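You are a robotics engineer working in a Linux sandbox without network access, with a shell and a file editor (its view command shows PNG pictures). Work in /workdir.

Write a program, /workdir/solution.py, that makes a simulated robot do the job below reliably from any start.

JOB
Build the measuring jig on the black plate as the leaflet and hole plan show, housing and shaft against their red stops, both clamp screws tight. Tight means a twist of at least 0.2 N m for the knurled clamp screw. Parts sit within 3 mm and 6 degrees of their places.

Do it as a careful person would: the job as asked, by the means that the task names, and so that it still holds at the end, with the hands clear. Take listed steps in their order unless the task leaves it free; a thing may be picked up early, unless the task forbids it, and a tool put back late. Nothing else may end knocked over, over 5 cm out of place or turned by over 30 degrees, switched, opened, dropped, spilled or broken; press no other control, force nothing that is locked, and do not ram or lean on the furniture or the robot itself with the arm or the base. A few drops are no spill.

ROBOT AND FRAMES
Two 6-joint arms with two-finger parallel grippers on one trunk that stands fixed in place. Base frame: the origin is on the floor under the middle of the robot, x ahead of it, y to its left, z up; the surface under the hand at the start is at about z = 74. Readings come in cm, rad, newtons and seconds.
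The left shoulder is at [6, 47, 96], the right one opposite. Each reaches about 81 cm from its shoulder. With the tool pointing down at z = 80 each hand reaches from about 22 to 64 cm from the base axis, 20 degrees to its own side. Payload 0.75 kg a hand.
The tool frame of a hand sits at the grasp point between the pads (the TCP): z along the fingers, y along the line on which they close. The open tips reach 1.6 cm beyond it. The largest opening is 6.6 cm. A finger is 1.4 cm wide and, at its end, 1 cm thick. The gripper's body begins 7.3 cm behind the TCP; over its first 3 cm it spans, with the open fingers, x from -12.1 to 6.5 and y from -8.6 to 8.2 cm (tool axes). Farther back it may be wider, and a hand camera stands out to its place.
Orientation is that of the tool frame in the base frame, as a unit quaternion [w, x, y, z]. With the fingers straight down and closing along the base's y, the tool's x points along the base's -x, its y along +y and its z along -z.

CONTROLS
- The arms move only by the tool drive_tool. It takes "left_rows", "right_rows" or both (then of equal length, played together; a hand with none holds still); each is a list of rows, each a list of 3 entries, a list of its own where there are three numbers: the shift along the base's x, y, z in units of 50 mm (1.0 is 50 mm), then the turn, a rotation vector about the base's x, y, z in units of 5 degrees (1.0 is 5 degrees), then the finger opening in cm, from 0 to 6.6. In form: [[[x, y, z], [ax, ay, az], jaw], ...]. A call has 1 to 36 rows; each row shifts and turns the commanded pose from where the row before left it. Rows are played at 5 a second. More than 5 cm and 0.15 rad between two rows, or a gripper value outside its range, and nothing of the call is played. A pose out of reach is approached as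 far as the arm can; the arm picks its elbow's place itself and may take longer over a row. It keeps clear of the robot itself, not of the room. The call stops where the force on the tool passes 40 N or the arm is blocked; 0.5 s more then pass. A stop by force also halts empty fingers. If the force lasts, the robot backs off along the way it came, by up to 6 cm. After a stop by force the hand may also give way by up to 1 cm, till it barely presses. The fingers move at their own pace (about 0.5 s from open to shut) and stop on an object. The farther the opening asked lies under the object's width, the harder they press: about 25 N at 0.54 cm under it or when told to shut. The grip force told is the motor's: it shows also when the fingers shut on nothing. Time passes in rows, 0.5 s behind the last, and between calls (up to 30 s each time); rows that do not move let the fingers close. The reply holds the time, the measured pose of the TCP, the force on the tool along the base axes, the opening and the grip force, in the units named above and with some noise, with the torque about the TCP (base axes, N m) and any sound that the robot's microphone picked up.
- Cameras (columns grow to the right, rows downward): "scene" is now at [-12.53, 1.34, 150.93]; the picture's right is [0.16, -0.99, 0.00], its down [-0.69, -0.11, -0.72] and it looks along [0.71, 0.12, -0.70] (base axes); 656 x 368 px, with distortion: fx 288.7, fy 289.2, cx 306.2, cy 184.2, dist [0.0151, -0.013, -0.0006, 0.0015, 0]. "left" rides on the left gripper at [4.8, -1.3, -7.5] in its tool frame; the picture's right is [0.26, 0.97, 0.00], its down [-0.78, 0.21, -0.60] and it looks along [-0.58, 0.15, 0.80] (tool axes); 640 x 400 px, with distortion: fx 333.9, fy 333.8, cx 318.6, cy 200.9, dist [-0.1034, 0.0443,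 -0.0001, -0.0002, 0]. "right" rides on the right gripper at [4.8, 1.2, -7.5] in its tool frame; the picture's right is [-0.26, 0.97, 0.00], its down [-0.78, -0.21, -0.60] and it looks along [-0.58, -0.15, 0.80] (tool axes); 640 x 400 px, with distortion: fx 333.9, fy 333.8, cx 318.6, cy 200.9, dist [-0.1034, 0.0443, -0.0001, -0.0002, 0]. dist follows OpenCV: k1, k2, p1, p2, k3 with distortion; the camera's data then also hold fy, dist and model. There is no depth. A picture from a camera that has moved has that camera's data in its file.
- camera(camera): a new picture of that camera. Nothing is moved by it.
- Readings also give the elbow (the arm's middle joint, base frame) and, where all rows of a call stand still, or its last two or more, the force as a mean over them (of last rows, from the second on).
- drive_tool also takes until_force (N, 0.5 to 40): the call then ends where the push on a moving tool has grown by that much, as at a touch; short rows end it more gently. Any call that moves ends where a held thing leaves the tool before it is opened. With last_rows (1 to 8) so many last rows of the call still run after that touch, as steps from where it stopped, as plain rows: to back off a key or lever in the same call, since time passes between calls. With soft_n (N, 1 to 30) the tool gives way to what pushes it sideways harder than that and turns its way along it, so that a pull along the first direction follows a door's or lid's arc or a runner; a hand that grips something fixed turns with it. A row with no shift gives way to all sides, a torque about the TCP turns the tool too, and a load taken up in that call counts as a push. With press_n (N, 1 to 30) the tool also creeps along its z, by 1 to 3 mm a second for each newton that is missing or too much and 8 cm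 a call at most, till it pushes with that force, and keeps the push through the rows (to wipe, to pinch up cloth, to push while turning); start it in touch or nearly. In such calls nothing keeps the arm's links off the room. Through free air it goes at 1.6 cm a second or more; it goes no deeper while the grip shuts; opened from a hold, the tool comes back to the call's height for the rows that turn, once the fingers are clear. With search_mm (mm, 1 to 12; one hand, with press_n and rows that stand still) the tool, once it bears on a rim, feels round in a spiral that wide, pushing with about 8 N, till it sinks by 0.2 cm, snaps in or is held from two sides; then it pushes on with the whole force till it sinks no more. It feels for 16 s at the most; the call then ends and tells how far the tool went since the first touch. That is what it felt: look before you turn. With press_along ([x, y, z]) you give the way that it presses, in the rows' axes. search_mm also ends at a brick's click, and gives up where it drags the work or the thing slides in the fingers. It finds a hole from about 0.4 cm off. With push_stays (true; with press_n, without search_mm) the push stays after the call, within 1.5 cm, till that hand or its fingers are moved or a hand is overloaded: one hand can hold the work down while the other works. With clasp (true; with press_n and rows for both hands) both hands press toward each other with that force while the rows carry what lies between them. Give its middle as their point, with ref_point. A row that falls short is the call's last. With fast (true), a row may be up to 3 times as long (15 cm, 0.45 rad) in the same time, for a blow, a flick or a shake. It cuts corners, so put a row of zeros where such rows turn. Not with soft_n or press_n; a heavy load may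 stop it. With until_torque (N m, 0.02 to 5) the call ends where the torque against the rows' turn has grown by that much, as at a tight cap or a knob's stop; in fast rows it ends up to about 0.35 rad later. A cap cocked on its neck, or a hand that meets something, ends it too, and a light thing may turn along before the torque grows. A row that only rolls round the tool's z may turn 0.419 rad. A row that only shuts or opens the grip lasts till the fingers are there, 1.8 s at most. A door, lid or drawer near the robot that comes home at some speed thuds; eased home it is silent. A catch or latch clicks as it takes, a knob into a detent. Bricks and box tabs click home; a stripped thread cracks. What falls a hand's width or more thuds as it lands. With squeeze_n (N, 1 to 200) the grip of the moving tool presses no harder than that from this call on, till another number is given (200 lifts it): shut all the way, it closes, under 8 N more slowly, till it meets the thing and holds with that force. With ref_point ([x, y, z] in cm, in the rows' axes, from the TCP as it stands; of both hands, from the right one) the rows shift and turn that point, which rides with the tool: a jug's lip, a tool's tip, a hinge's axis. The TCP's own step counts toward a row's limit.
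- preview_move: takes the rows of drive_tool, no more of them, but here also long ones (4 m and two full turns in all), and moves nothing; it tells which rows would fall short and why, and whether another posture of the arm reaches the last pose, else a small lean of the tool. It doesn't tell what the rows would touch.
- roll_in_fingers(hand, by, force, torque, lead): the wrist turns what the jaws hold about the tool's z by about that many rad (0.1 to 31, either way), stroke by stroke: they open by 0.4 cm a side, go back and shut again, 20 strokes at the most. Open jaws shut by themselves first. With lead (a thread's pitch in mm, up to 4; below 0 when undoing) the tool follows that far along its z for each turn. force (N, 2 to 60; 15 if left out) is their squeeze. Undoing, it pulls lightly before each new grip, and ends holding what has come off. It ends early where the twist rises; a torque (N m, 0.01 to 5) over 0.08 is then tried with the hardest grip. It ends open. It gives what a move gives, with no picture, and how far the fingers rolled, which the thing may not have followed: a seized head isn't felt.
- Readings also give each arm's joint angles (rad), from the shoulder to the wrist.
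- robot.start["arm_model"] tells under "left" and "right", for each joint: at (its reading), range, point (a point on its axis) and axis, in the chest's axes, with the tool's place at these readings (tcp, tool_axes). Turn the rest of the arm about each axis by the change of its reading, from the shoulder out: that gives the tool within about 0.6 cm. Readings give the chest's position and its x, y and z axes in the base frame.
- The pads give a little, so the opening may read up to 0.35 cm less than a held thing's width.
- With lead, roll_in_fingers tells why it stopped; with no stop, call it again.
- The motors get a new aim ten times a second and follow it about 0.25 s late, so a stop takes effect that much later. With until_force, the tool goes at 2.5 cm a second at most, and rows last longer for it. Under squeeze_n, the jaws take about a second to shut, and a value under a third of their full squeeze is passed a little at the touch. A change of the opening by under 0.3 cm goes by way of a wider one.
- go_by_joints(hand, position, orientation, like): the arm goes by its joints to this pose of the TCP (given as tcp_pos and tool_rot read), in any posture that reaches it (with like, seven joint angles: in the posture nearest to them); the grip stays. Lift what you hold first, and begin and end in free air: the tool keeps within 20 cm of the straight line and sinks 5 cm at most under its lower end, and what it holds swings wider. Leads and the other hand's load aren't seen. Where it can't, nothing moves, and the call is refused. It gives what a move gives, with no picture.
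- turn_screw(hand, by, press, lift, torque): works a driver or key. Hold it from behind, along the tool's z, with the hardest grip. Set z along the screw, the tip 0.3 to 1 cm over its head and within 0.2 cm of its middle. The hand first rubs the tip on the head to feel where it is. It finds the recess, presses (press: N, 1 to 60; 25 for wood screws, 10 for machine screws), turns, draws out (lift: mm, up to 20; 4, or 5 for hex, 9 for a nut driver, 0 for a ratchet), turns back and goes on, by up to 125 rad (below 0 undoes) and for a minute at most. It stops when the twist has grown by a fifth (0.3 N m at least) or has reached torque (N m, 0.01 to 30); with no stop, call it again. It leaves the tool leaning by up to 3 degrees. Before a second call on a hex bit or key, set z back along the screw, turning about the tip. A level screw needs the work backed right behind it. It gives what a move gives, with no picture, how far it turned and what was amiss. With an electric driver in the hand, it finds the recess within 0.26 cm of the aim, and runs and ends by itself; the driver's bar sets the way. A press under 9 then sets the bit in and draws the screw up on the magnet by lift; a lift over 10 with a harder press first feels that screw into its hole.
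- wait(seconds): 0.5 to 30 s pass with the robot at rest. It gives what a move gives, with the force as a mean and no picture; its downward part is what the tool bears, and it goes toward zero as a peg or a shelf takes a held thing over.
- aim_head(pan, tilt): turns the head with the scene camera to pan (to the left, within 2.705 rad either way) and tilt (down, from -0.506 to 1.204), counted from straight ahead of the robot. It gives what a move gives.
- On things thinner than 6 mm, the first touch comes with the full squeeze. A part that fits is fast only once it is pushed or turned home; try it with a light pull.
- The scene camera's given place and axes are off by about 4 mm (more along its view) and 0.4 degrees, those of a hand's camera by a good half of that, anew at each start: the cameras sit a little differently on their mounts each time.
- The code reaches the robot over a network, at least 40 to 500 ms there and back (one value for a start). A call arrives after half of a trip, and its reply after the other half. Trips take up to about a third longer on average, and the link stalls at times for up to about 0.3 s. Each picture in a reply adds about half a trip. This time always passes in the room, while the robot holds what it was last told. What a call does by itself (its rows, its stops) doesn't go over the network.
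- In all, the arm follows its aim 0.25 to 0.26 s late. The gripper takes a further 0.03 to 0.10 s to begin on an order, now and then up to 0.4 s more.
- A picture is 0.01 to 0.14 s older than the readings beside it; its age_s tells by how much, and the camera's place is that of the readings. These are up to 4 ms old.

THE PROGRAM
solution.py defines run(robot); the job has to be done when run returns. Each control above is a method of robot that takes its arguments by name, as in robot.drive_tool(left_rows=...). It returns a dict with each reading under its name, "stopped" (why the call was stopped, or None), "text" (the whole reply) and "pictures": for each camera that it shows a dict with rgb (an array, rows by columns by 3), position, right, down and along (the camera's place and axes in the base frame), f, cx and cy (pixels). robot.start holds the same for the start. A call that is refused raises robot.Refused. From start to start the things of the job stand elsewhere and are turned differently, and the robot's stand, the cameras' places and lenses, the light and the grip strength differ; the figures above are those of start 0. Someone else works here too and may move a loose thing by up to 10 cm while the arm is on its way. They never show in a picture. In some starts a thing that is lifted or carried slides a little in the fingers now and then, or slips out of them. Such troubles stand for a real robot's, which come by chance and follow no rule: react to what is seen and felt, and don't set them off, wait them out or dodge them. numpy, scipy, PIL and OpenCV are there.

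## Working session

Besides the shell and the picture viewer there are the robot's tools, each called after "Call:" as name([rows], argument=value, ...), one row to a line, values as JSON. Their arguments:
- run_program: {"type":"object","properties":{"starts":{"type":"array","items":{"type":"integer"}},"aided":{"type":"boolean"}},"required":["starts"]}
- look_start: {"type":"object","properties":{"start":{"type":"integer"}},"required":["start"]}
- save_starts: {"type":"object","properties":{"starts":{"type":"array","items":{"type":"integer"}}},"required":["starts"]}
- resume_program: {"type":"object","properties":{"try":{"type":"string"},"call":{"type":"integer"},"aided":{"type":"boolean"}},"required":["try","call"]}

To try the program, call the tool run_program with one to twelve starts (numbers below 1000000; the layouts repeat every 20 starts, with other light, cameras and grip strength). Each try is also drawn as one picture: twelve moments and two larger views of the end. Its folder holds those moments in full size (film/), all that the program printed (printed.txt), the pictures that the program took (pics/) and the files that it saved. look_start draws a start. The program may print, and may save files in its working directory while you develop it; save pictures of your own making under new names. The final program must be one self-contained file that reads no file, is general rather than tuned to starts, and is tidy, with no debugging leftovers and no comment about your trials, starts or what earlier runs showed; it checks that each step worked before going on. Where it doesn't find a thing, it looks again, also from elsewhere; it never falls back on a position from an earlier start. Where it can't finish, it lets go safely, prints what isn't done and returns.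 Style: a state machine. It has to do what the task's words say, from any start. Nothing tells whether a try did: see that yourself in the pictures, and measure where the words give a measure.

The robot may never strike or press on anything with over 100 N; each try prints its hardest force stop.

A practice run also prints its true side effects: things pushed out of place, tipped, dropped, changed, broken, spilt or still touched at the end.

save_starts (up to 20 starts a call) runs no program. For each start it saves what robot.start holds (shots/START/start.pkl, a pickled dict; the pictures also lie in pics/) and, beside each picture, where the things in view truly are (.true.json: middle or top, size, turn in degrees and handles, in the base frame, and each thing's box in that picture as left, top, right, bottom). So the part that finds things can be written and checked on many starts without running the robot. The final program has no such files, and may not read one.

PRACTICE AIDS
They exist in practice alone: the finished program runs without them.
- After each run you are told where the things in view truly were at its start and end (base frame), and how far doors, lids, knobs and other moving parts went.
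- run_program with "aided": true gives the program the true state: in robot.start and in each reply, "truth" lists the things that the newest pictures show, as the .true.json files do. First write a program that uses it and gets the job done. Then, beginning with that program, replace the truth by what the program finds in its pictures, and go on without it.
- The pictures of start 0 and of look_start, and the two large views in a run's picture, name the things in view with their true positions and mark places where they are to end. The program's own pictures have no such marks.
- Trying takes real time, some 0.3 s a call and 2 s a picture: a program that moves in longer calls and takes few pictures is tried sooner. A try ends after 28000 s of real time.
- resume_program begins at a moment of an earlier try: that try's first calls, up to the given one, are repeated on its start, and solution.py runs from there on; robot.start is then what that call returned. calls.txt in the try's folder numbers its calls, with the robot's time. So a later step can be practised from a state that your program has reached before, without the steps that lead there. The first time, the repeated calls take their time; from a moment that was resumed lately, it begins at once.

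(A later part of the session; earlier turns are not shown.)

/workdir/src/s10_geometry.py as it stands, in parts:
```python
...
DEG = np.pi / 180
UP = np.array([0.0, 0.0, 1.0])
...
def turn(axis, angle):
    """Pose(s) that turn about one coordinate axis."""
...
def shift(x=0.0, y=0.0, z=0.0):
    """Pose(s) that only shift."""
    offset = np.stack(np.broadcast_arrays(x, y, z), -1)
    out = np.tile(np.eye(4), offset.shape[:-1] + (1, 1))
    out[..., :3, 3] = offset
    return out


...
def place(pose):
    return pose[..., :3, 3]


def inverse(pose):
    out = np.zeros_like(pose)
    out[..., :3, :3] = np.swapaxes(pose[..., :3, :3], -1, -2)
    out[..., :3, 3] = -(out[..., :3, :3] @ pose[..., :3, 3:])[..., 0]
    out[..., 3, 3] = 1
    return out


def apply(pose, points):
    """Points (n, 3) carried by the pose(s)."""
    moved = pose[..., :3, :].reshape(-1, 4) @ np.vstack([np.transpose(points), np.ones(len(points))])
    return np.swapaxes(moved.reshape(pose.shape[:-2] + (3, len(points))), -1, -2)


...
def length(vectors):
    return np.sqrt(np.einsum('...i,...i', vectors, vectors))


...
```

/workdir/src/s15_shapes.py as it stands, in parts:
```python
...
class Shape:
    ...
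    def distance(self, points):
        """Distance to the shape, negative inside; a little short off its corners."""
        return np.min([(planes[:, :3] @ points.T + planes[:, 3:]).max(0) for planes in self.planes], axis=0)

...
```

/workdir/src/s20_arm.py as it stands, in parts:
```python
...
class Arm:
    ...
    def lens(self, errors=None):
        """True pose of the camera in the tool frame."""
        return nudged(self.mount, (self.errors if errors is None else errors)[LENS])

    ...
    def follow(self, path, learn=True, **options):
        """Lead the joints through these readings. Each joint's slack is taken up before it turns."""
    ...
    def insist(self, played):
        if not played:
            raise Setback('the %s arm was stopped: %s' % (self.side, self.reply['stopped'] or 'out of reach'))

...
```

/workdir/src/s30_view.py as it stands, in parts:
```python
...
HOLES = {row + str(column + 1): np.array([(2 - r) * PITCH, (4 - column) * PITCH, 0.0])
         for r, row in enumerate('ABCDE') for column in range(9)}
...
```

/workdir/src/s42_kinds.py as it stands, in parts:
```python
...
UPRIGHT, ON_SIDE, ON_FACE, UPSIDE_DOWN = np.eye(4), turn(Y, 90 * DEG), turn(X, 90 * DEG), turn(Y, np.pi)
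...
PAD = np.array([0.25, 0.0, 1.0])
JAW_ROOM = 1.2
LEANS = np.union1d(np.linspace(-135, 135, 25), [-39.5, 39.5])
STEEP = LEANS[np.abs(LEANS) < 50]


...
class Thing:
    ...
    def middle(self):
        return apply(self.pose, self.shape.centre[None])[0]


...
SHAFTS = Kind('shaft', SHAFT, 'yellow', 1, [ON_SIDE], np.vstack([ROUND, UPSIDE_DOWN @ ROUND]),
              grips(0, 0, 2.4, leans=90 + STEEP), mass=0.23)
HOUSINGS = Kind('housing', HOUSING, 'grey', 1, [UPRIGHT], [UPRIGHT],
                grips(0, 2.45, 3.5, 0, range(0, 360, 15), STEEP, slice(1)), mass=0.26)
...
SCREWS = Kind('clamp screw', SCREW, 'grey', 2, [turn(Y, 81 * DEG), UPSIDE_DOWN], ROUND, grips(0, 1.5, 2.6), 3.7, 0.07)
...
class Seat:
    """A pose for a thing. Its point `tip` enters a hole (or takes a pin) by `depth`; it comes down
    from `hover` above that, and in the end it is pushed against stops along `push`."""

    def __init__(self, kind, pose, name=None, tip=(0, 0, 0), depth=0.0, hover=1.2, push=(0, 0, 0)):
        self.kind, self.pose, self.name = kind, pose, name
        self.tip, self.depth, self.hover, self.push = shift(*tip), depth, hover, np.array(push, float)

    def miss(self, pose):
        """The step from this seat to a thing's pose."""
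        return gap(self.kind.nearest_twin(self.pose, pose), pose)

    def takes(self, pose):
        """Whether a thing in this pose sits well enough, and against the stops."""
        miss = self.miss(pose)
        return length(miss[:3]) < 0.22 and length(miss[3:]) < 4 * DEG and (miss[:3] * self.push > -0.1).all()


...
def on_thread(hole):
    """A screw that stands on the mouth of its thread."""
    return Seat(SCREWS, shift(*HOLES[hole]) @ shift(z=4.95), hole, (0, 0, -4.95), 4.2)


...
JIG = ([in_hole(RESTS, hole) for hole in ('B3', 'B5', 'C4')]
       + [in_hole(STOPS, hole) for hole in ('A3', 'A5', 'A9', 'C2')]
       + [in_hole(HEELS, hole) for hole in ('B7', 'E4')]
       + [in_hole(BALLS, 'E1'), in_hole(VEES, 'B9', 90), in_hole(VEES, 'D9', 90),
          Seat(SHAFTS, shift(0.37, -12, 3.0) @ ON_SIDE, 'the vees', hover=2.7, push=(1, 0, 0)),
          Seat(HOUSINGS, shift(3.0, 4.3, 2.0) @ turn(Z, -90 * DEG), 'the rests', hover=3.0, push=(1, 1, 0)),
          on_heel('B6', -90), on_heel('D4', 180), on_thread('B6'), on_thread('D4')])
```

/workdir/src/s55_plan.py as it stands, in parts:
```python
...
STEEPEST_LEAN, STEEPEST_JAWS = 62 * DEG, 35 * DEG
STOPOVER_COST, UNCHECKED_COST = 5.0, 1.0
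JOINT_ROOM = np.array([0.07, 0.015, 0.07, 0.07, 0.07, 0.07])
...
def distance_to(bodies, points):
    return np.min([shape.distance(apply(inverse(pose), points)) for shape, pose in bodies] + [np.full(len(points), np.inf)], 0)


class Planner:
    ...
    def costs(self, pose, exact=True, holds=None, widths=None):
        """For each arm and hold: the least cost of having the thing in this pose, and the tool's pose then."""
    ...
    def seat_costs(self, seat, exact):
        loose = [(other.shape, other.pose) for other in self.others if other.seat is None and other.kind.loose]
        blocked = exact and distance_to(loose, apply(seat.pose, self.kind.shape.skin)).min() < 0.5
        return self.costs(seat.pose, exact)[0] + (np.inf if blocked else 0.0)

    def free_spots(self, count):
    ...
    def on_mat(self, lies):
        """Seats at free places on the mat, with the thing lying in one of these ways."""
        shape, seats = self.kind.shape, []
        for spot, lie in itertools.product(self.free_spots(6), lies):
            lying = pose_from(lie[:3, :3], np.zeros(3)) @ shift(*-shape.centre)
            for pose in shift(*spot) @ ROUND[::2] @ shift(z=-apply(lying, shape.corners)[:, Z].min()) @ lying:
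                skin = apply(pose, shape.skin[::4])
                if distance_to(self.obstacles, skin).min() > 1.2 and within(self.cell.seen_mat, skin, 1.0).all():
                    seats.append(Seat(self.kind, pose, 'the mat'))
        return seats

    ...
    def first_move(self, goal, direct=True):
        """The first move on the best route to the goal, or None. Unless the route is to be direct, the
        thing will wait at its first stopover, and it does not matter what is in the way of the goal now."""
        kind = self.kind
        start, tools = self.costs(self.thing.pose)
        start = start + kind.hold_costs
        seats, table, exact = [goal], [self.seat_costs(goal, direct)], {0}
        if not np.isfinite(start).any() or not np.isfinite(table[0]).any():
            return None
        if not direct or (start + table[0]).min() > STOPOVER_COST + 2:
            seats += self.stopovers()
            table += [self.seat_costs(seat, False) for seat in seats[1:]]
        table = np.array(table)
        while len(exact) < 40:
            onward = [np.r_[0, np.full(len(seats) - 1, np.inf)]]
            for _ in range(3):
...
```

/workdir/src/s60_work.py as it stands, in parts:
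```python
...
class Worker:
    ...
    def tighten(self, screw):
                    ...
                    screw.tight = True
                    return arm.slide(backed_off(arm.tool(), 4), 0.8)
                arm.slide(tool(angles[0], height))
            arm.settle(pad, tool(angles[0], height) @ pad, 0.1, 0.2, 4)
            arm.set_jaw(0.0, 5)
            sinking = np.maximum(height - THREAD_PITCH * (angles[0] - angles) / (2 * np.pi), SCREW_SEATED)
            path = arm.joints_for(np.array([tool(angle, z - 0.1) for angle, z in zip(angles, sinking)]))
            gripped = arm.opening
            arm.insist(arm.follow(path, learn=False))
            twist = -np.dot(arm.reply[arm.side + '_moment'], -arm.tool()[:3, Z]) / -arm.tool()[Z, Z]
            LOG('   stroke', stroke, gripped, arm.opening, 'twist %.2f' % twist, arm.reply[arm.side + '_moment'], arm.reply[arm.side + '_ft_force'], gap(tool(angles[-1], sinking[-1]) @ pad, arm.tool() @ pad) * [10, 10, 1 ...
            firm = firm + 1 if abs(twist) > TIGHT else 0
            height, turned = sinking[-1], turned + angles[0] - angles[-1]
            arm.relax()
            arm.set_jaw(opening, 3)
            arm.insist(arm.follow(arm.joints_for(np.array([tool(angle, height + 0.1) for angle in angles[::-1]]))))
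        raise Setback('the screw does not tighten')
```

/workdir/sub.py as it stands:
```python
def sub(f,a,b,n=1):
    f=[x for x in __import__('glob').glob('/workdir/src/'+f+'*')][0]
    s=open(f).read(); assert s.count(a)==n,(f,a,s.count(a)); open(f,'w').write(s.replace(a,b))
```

```bash
cd /workdir && python3 - <<'E'
from sub import sub
sub('s42','''    """A pose for a thing. Its point `tip` enters a hole (or takes a pin) by `depth`; it comes down
    from `hover` above that, and in the end it is pushed against stops along `push`."""

    def __init__(self, kind, pose, name=None, tip=(0, 0, 0), depth=0.0, hover=1.2, push=(0, 0, 0)):
        self.kind, self.pose, self.name = kind, pose, name
        self.tip, self.depth, self.hover, self.push = shift(*tip), depth, hover, np.array(push, float)
''','''    """A pose for a thing. Its point `tip` leads the way; it enters a hole (or takes a pin) by `depth`. The
    thing comes down from `hover` above that, and in the end it is pushed along `push` against the `stops`."""

    def __init__(self, kind, pose, name, tip, depth=0.0, hover=1.2, push=(0, 0, 0), stops=()):
        self.kind, self.pose, self.name = kind, pose, name
        self.tip, self.depth, self.hover, self.push = shift(*tip), depth, hover, np.array(push, float)
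        self.stops = np.reshape([HOLES[hole] + 2.8 * UP for hole in stops], (-1, 3))
''')
sub('s42','''    def takes(self, pose):
        """Whether a thing in this pose sits well enough, and against the stops."""
        miss = self.miss(pose)
        return length(miss[:3]) < 0.22 and length(miss[3:]) < 4 * DEG and (miss[:3] * self.push > -0.1).all()
''','''    def gaps(self, pose):
        """How far a thing in this pose stays from each stop; below 0 it leans on the stop."""
        return self.kind.shape.distance(apply(inverse(pose), self.stops)) - 0.6

    def takes(self, pose, slack=0.0):
        """Whether a thing in this pose sits well enough, and against the stops."""
        miss = self.miss(pose)
        return (length(miss[:3]) < 0.22 + slack and length(miss[3:]) < 4 * DEG + slack / 2
                and (np.abs(self.gaps(pose) + STOP_LEAN) < 0.11 + slack).all())

    def is_near(self, pose):
        """Whether a thing in this pose only needs a shove."""
        return len(self.stops) > 0 and (np.abs(self.miss(pose)) < [0.7, 0.7, 0.2, 0.06, 0.06, 0.14]).all()

    def bears(self, other):
        """Whether the thing in the other seat rests or leans on the thing in this one."""
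        skin = apply(inverse(other.pose) @ self.pose, self.kind.shape.skin)
        return JIG.index(other) > JIG.index(self) and other.kind.shape.distance(skin).min() < 0.2
''')
sub('s42','''    return Seat(SCREWS, shift(*HOLES[hole]) @ shift(z=4.95), hole, (0, 0, -4.95), 4.2)''','''    return Seat(SCREWS, shift(*HOLES[hole]) @ shift(z=SCREW_STANDING), hole, (0, 0, -SCREW_STANDING), 4.2)''')
sub('s42','''          Seat(SHAFTS, shift(0.37, -12, 3.0) @ ON_SIDE, 'the vees', hover=2.7, push=(1, 0, 0)),
          Seat(HOUSINGS, shift(3.0, 4.3, 2.0) @ turn(Z, -90 * DEG), 'the rests', hover=3.0, push=(1, 1, 0)),''',
'''          Seat(SHAFTS, shift(0.37, -12, 3.0) @ ON_SIDE, 'the vees', (0, 0, 0), 0.0, 2.7, (1, 0, 0), ['A9']),
          Seat(HOUSINGS, shift(3.0, 4.3, 2.0) @ turn(Z, -90 * DEG), 'the rests', (0, 0, 0), 0.0, 3.0, (1, 1, 0), ['A3', 'A5', 'C2']),''')
sub('s42','''JAW_ROOM = 1.2
''','''JAW_ROOM = 1.2
STOP_LEAN = 0.075
SCREW_STANDING, SCREW_SEATED, THREAD_PITCH = 4.8, 4.1, 0.125
''')
sub('s55',"seats.append(Seat(self.kind, pose, 'the mat'))","seats.append(Seat(self.kind, pose, 'the mat', shape.centre))")
sub('s55','''        return self.costs(seat.pose, exact)[0] + (np.inf if blocked else 0.0)
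''','''        costs = self.costs(seat.pose, exact)[0] + (np.inf if blocked else 0.0)
        if self.kind is SCREWS and seat.depth:
            eyes = place(self.kind.holds @ self.cell.arms[0].lens()) - place(seat.tip)
            costs += HIDDEN_TIP_COST * (length(eyes[:, :2]) < 0.28 * eyes[:, Z])
        return costs

    def buried(self):
        """Whether another thing lies on this one."""
        return any(distance_to([(self.kind.shape, self.thing.pose)], apply(shift(z=-0.4) @ other.pose, other.shape.skin)).min() < -0.15
                   for other in self.others if other.seat is None and other.kind.loose and other.middle()[Z] > self.thing.middle()[Z] + 0.2)
''')
sub('s55',"STOPOVER_COST, UNCHECKED_COST = 5.0, 1.0","STOPOVER_COST, UNCHECKED_COST, HIDDEN_TIP_COST = 5.0, 1.0, 10.0")
sub('s55',"        if not np.isfinite(start).any() or not np.isfinite(table[0]).any():","        if not np.isfinite(start).any() or not np.isfinite(table[0]).any() or self.buried():")
sub('s50','''            arm.follow(path, learn=False)

    def travel''','''            arm.insist(arm.follow(path, learn=False) or not arm.reply['stopped'])

    def travel''')
E
cat tp.py; cat smoke.py; cat build.sh; cat lint.py | head -40
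```

```text
from fake import *
import dv
def load(k):
    c=thaw(glob.glob('runs/01[23]_start%d/cell.pkl'%k)[0]); c.sheets,T=pickle.load(open('things%d.pkl'%k,'rb')); K={k.name:k for k in ALL_KINDS}
    c.things=[Thing(K[n],p) for n,p in T]; c.seen_mat=mat_outline(bare_mat(c.views),c.seen_mat); return c
tl=lambda T:'%3.0f%s'%(np.arccos(min(1,-T[2,2]))/DEG,'c' if T[2,0]<0 else 'd')
nm=lambda K:K.name.split()[0 if K not in(SCREWS,BALLS) else 1][:5]
if __name__=='__main__':
  for k in map(int,sys.argv[1].split(',')):
    c=load(k); F=Foreman(c); t=time.process_time(); print('==',k,centre(k)[:2]); n=0
    while F.open_seats() and n<40:
        seat=F.open_seats()[0]; m=F.early_move(); n+=1
        if m: print(' early',end='')
        m=m or F.next_move(seat)
        if m is None:
            C=[th for th in F.loose() if th.kind is seat.kind]; print(' NO ROUTE',seat.kind.name,seat.name,[th.middle().round(1) for th in C],end='')
            th=C[0] if C else Thing(seat.kind,seat.pose); th.pose,th.seat=seat.pose,seat; c.things=list(dict.fromkeys(c.things+[th])); continue
        th=m.thing
        if isinstance(m,Sweep):
            d=place(m.end)-place(m.start); o=min((o for o in Planner(c,th).outcomes() if length(o[1]*(o[2]+.5)-d)<1e-3),key=lambda o:length(o[0]-place(m.start)))
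            print(' SWEEP',nm(th.kind),th.middle().round(1),m.arm.side[0],tl(m.start),d.round(1),'%.1f'%Planner(c,th).grasp_cost(o[3]),end=';'); th.pose=o[3]; continue
        T2=Planner(c,th).costs(m.seat.pose,True,m.hold[None],np.array([m.width]))[1][c.arms.index(m.arm),0]
        if m.cost>3.5 or m.seat is not seat: print(' %s>%s %s %.1f%s%s;'%(nm(th.kind),m.seat.name[-4:],m.arm.side[0],m.cost,tl(m.tool),tl(T2)),end='')
        th.pose=m.seat.pose; th.seat=seat if m.seat is seat else None
    print('\n  moves',n,'cpu %.0f'%(time.process_time()-t))
# offline smoke test of the execution with ideal joints and "perfect" perception
import os,sys; os.makedirs('/tmp/sm',exist_ok=True)
from tp import *
import dv
os.chdir('/tmp/sm'); os.system('rm -rf /tmp/sm/*')
G=dv.__dict__; exec(open('/workdir/src/xh.py').read(),G); G['_fit']=lambda shape,pose,views,*a,**k:(pose,.9,10.)
os.chdir('/workdir'); c=load(int(sys.argv[1])); os.chdir('/tmp/sm')
w=G['Wire'](c.robot); job=Job(w); job.cell=c; c.robot=w; job.foreman.cell=job.worker.cell=c
for a in c.arms: a.robot=w
fk=w.r; dt=fk.drive_tool
def drive(**kw):
    out=dt(**kw)
    for a in c.arms:
        if out[a.side+'_opening']==0: out[a.side+'_opening']=job.worker.width-.14
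        out[a.side+'_moment']=[0,0,-.5 if any(t.kind is SCREWS and t.seat and not t.tight and t.pose[2,3]<4.3 for t in c.things) else 0]
    return out
fk.drive_tool=drive
pr=Arm.press
Arm.press=lambda s,p,t,w=0:(s.edge(p,t),0.)[1]
if len(sys.argv)>2: JIG[:]=[JIG[k] for k in eval(sys.argv[2])]
job.run(job.choose); print(fk.calls,fk.rows)
#!/bin/bash
# usage: build.sh [extra files in src without .py]
cd /workdir/src; cat s[0-9]*.py $(for f in "$@"; do echo $f.py; done) > ../solution.py; cd ..; python3 lint.py
import dis,builtins,sys,ast
src=open('/workdir/solution.py').read(); code=compile(src,'solution.py','exec'); ns={}; exec(code,ns)
used=set()
def walk(c):
    for i in dis.get_instructions(c):
        if i.opname in('LOAD_GLOBAL','LOAD_NAME'):
            used.add(i.argval)
            if i.opname=='LOAD_GLOBAL' and i.argval not in ns and not hasattr(builtins,i.argval): print('UNDEFINED',i.argval,'in',c.co_name)
    for k in c.co_consts:
        if hasattr(k,'co_code'): walk(k)
walk(code)
T=ast.parse(src); stored={n.attr for n in ast.walk(T) if isinstance(n,ast.Attribute) and isinstance(n.ctx,ast.Store)}|{n.name for n in ast.walk(T) if isinstance(n,ast.FunctionDef)}|{t.id for c in ast.walk(T) if isinstance(c,ast.ClassDef) for n in c.body if isinstance(n,(ast.Assign,ast.AnnAssign)) for t in ast.walk(n) if isinstance(t,ast.Name)}
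for n in ast.walk(T):
    if isinstance(n,ast.Attribute) and isinstance(n.value,ast.Name) and n.value.id in('self','arm','cell','part','kind','thing','view','job') and n.attr not in stored: print('UNKNOWN ATTR',n.value.id,n.attr,n.lineno)
if len(sys.argv)>1:
    attrs={n.attr for n in ast.walk(T) if isinstance(n,ast.Attribute) and isinstance(n.ctx,ast.Load)}
    print('unused',[k for k in ns if k not in used and not k.startswith('__')],[k for k in stored if k not in attrs and k not in used and not k.startswith('__')])
```

```bash
cd /workdir && grep -n "STOP_LEAN\|def bears\|def is_near\|SCREW_STANDING" src/s42_kinds.py | head; grep -n "HIDDEN_TIP_COST\|def buried" src/s55_plan.py; grep -n "arm.insist(arm.follow(path, learn=False) or" src/s50_cell.py; grep -n "THREAD_PITCH, SCREW_SEATED" src/s60_work.py; cat sub.py
```

```text
13:STOP_LEAN = 0.075
14:SCREW_STANDING, SCREW_SEATED, THREAD_PITCH = 4.8, 4.1, 0.125
112:                and (np.abs(self.gaps(pose) + STOP_LEAN) < 0.11 + slack).all())
114:    def is_near(self, pose):
118:    def bears(self, other):
134:    return Seat(SCREWS, shift(*HOLES[hole]) @ shift(z=SCREW_STANDING), hole, (0, 0, -SCREW_STANDING), 4.2)
8:STOPOVER_COST, UNCHECKED_COST, HIDDEN_TIP_COST = 5.0, 1.0, 10.0
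115:            costs += HIDDEN_TIP_COST * (length(eyes[:, :2]) < 0.28 * eyes[:, Z])
118:    def buried(self):
74:            arm.insist(arm.follow(path, learn=False) or not arm.reply['stopped'])
9:THREAD_PITCH, SCREW_SEATED, TIGHT = 0.125, 4.2, 0.33
def sub(f,a,b,n=1):
    f=[x for x in __import__('glob').glob('/workdir/src/'+f+'*')][0]
    s=open(f).read(); assert s.count(a)==n,(f,a,s.count(a)); open(f,'w').write(s.replace(a,b))
```

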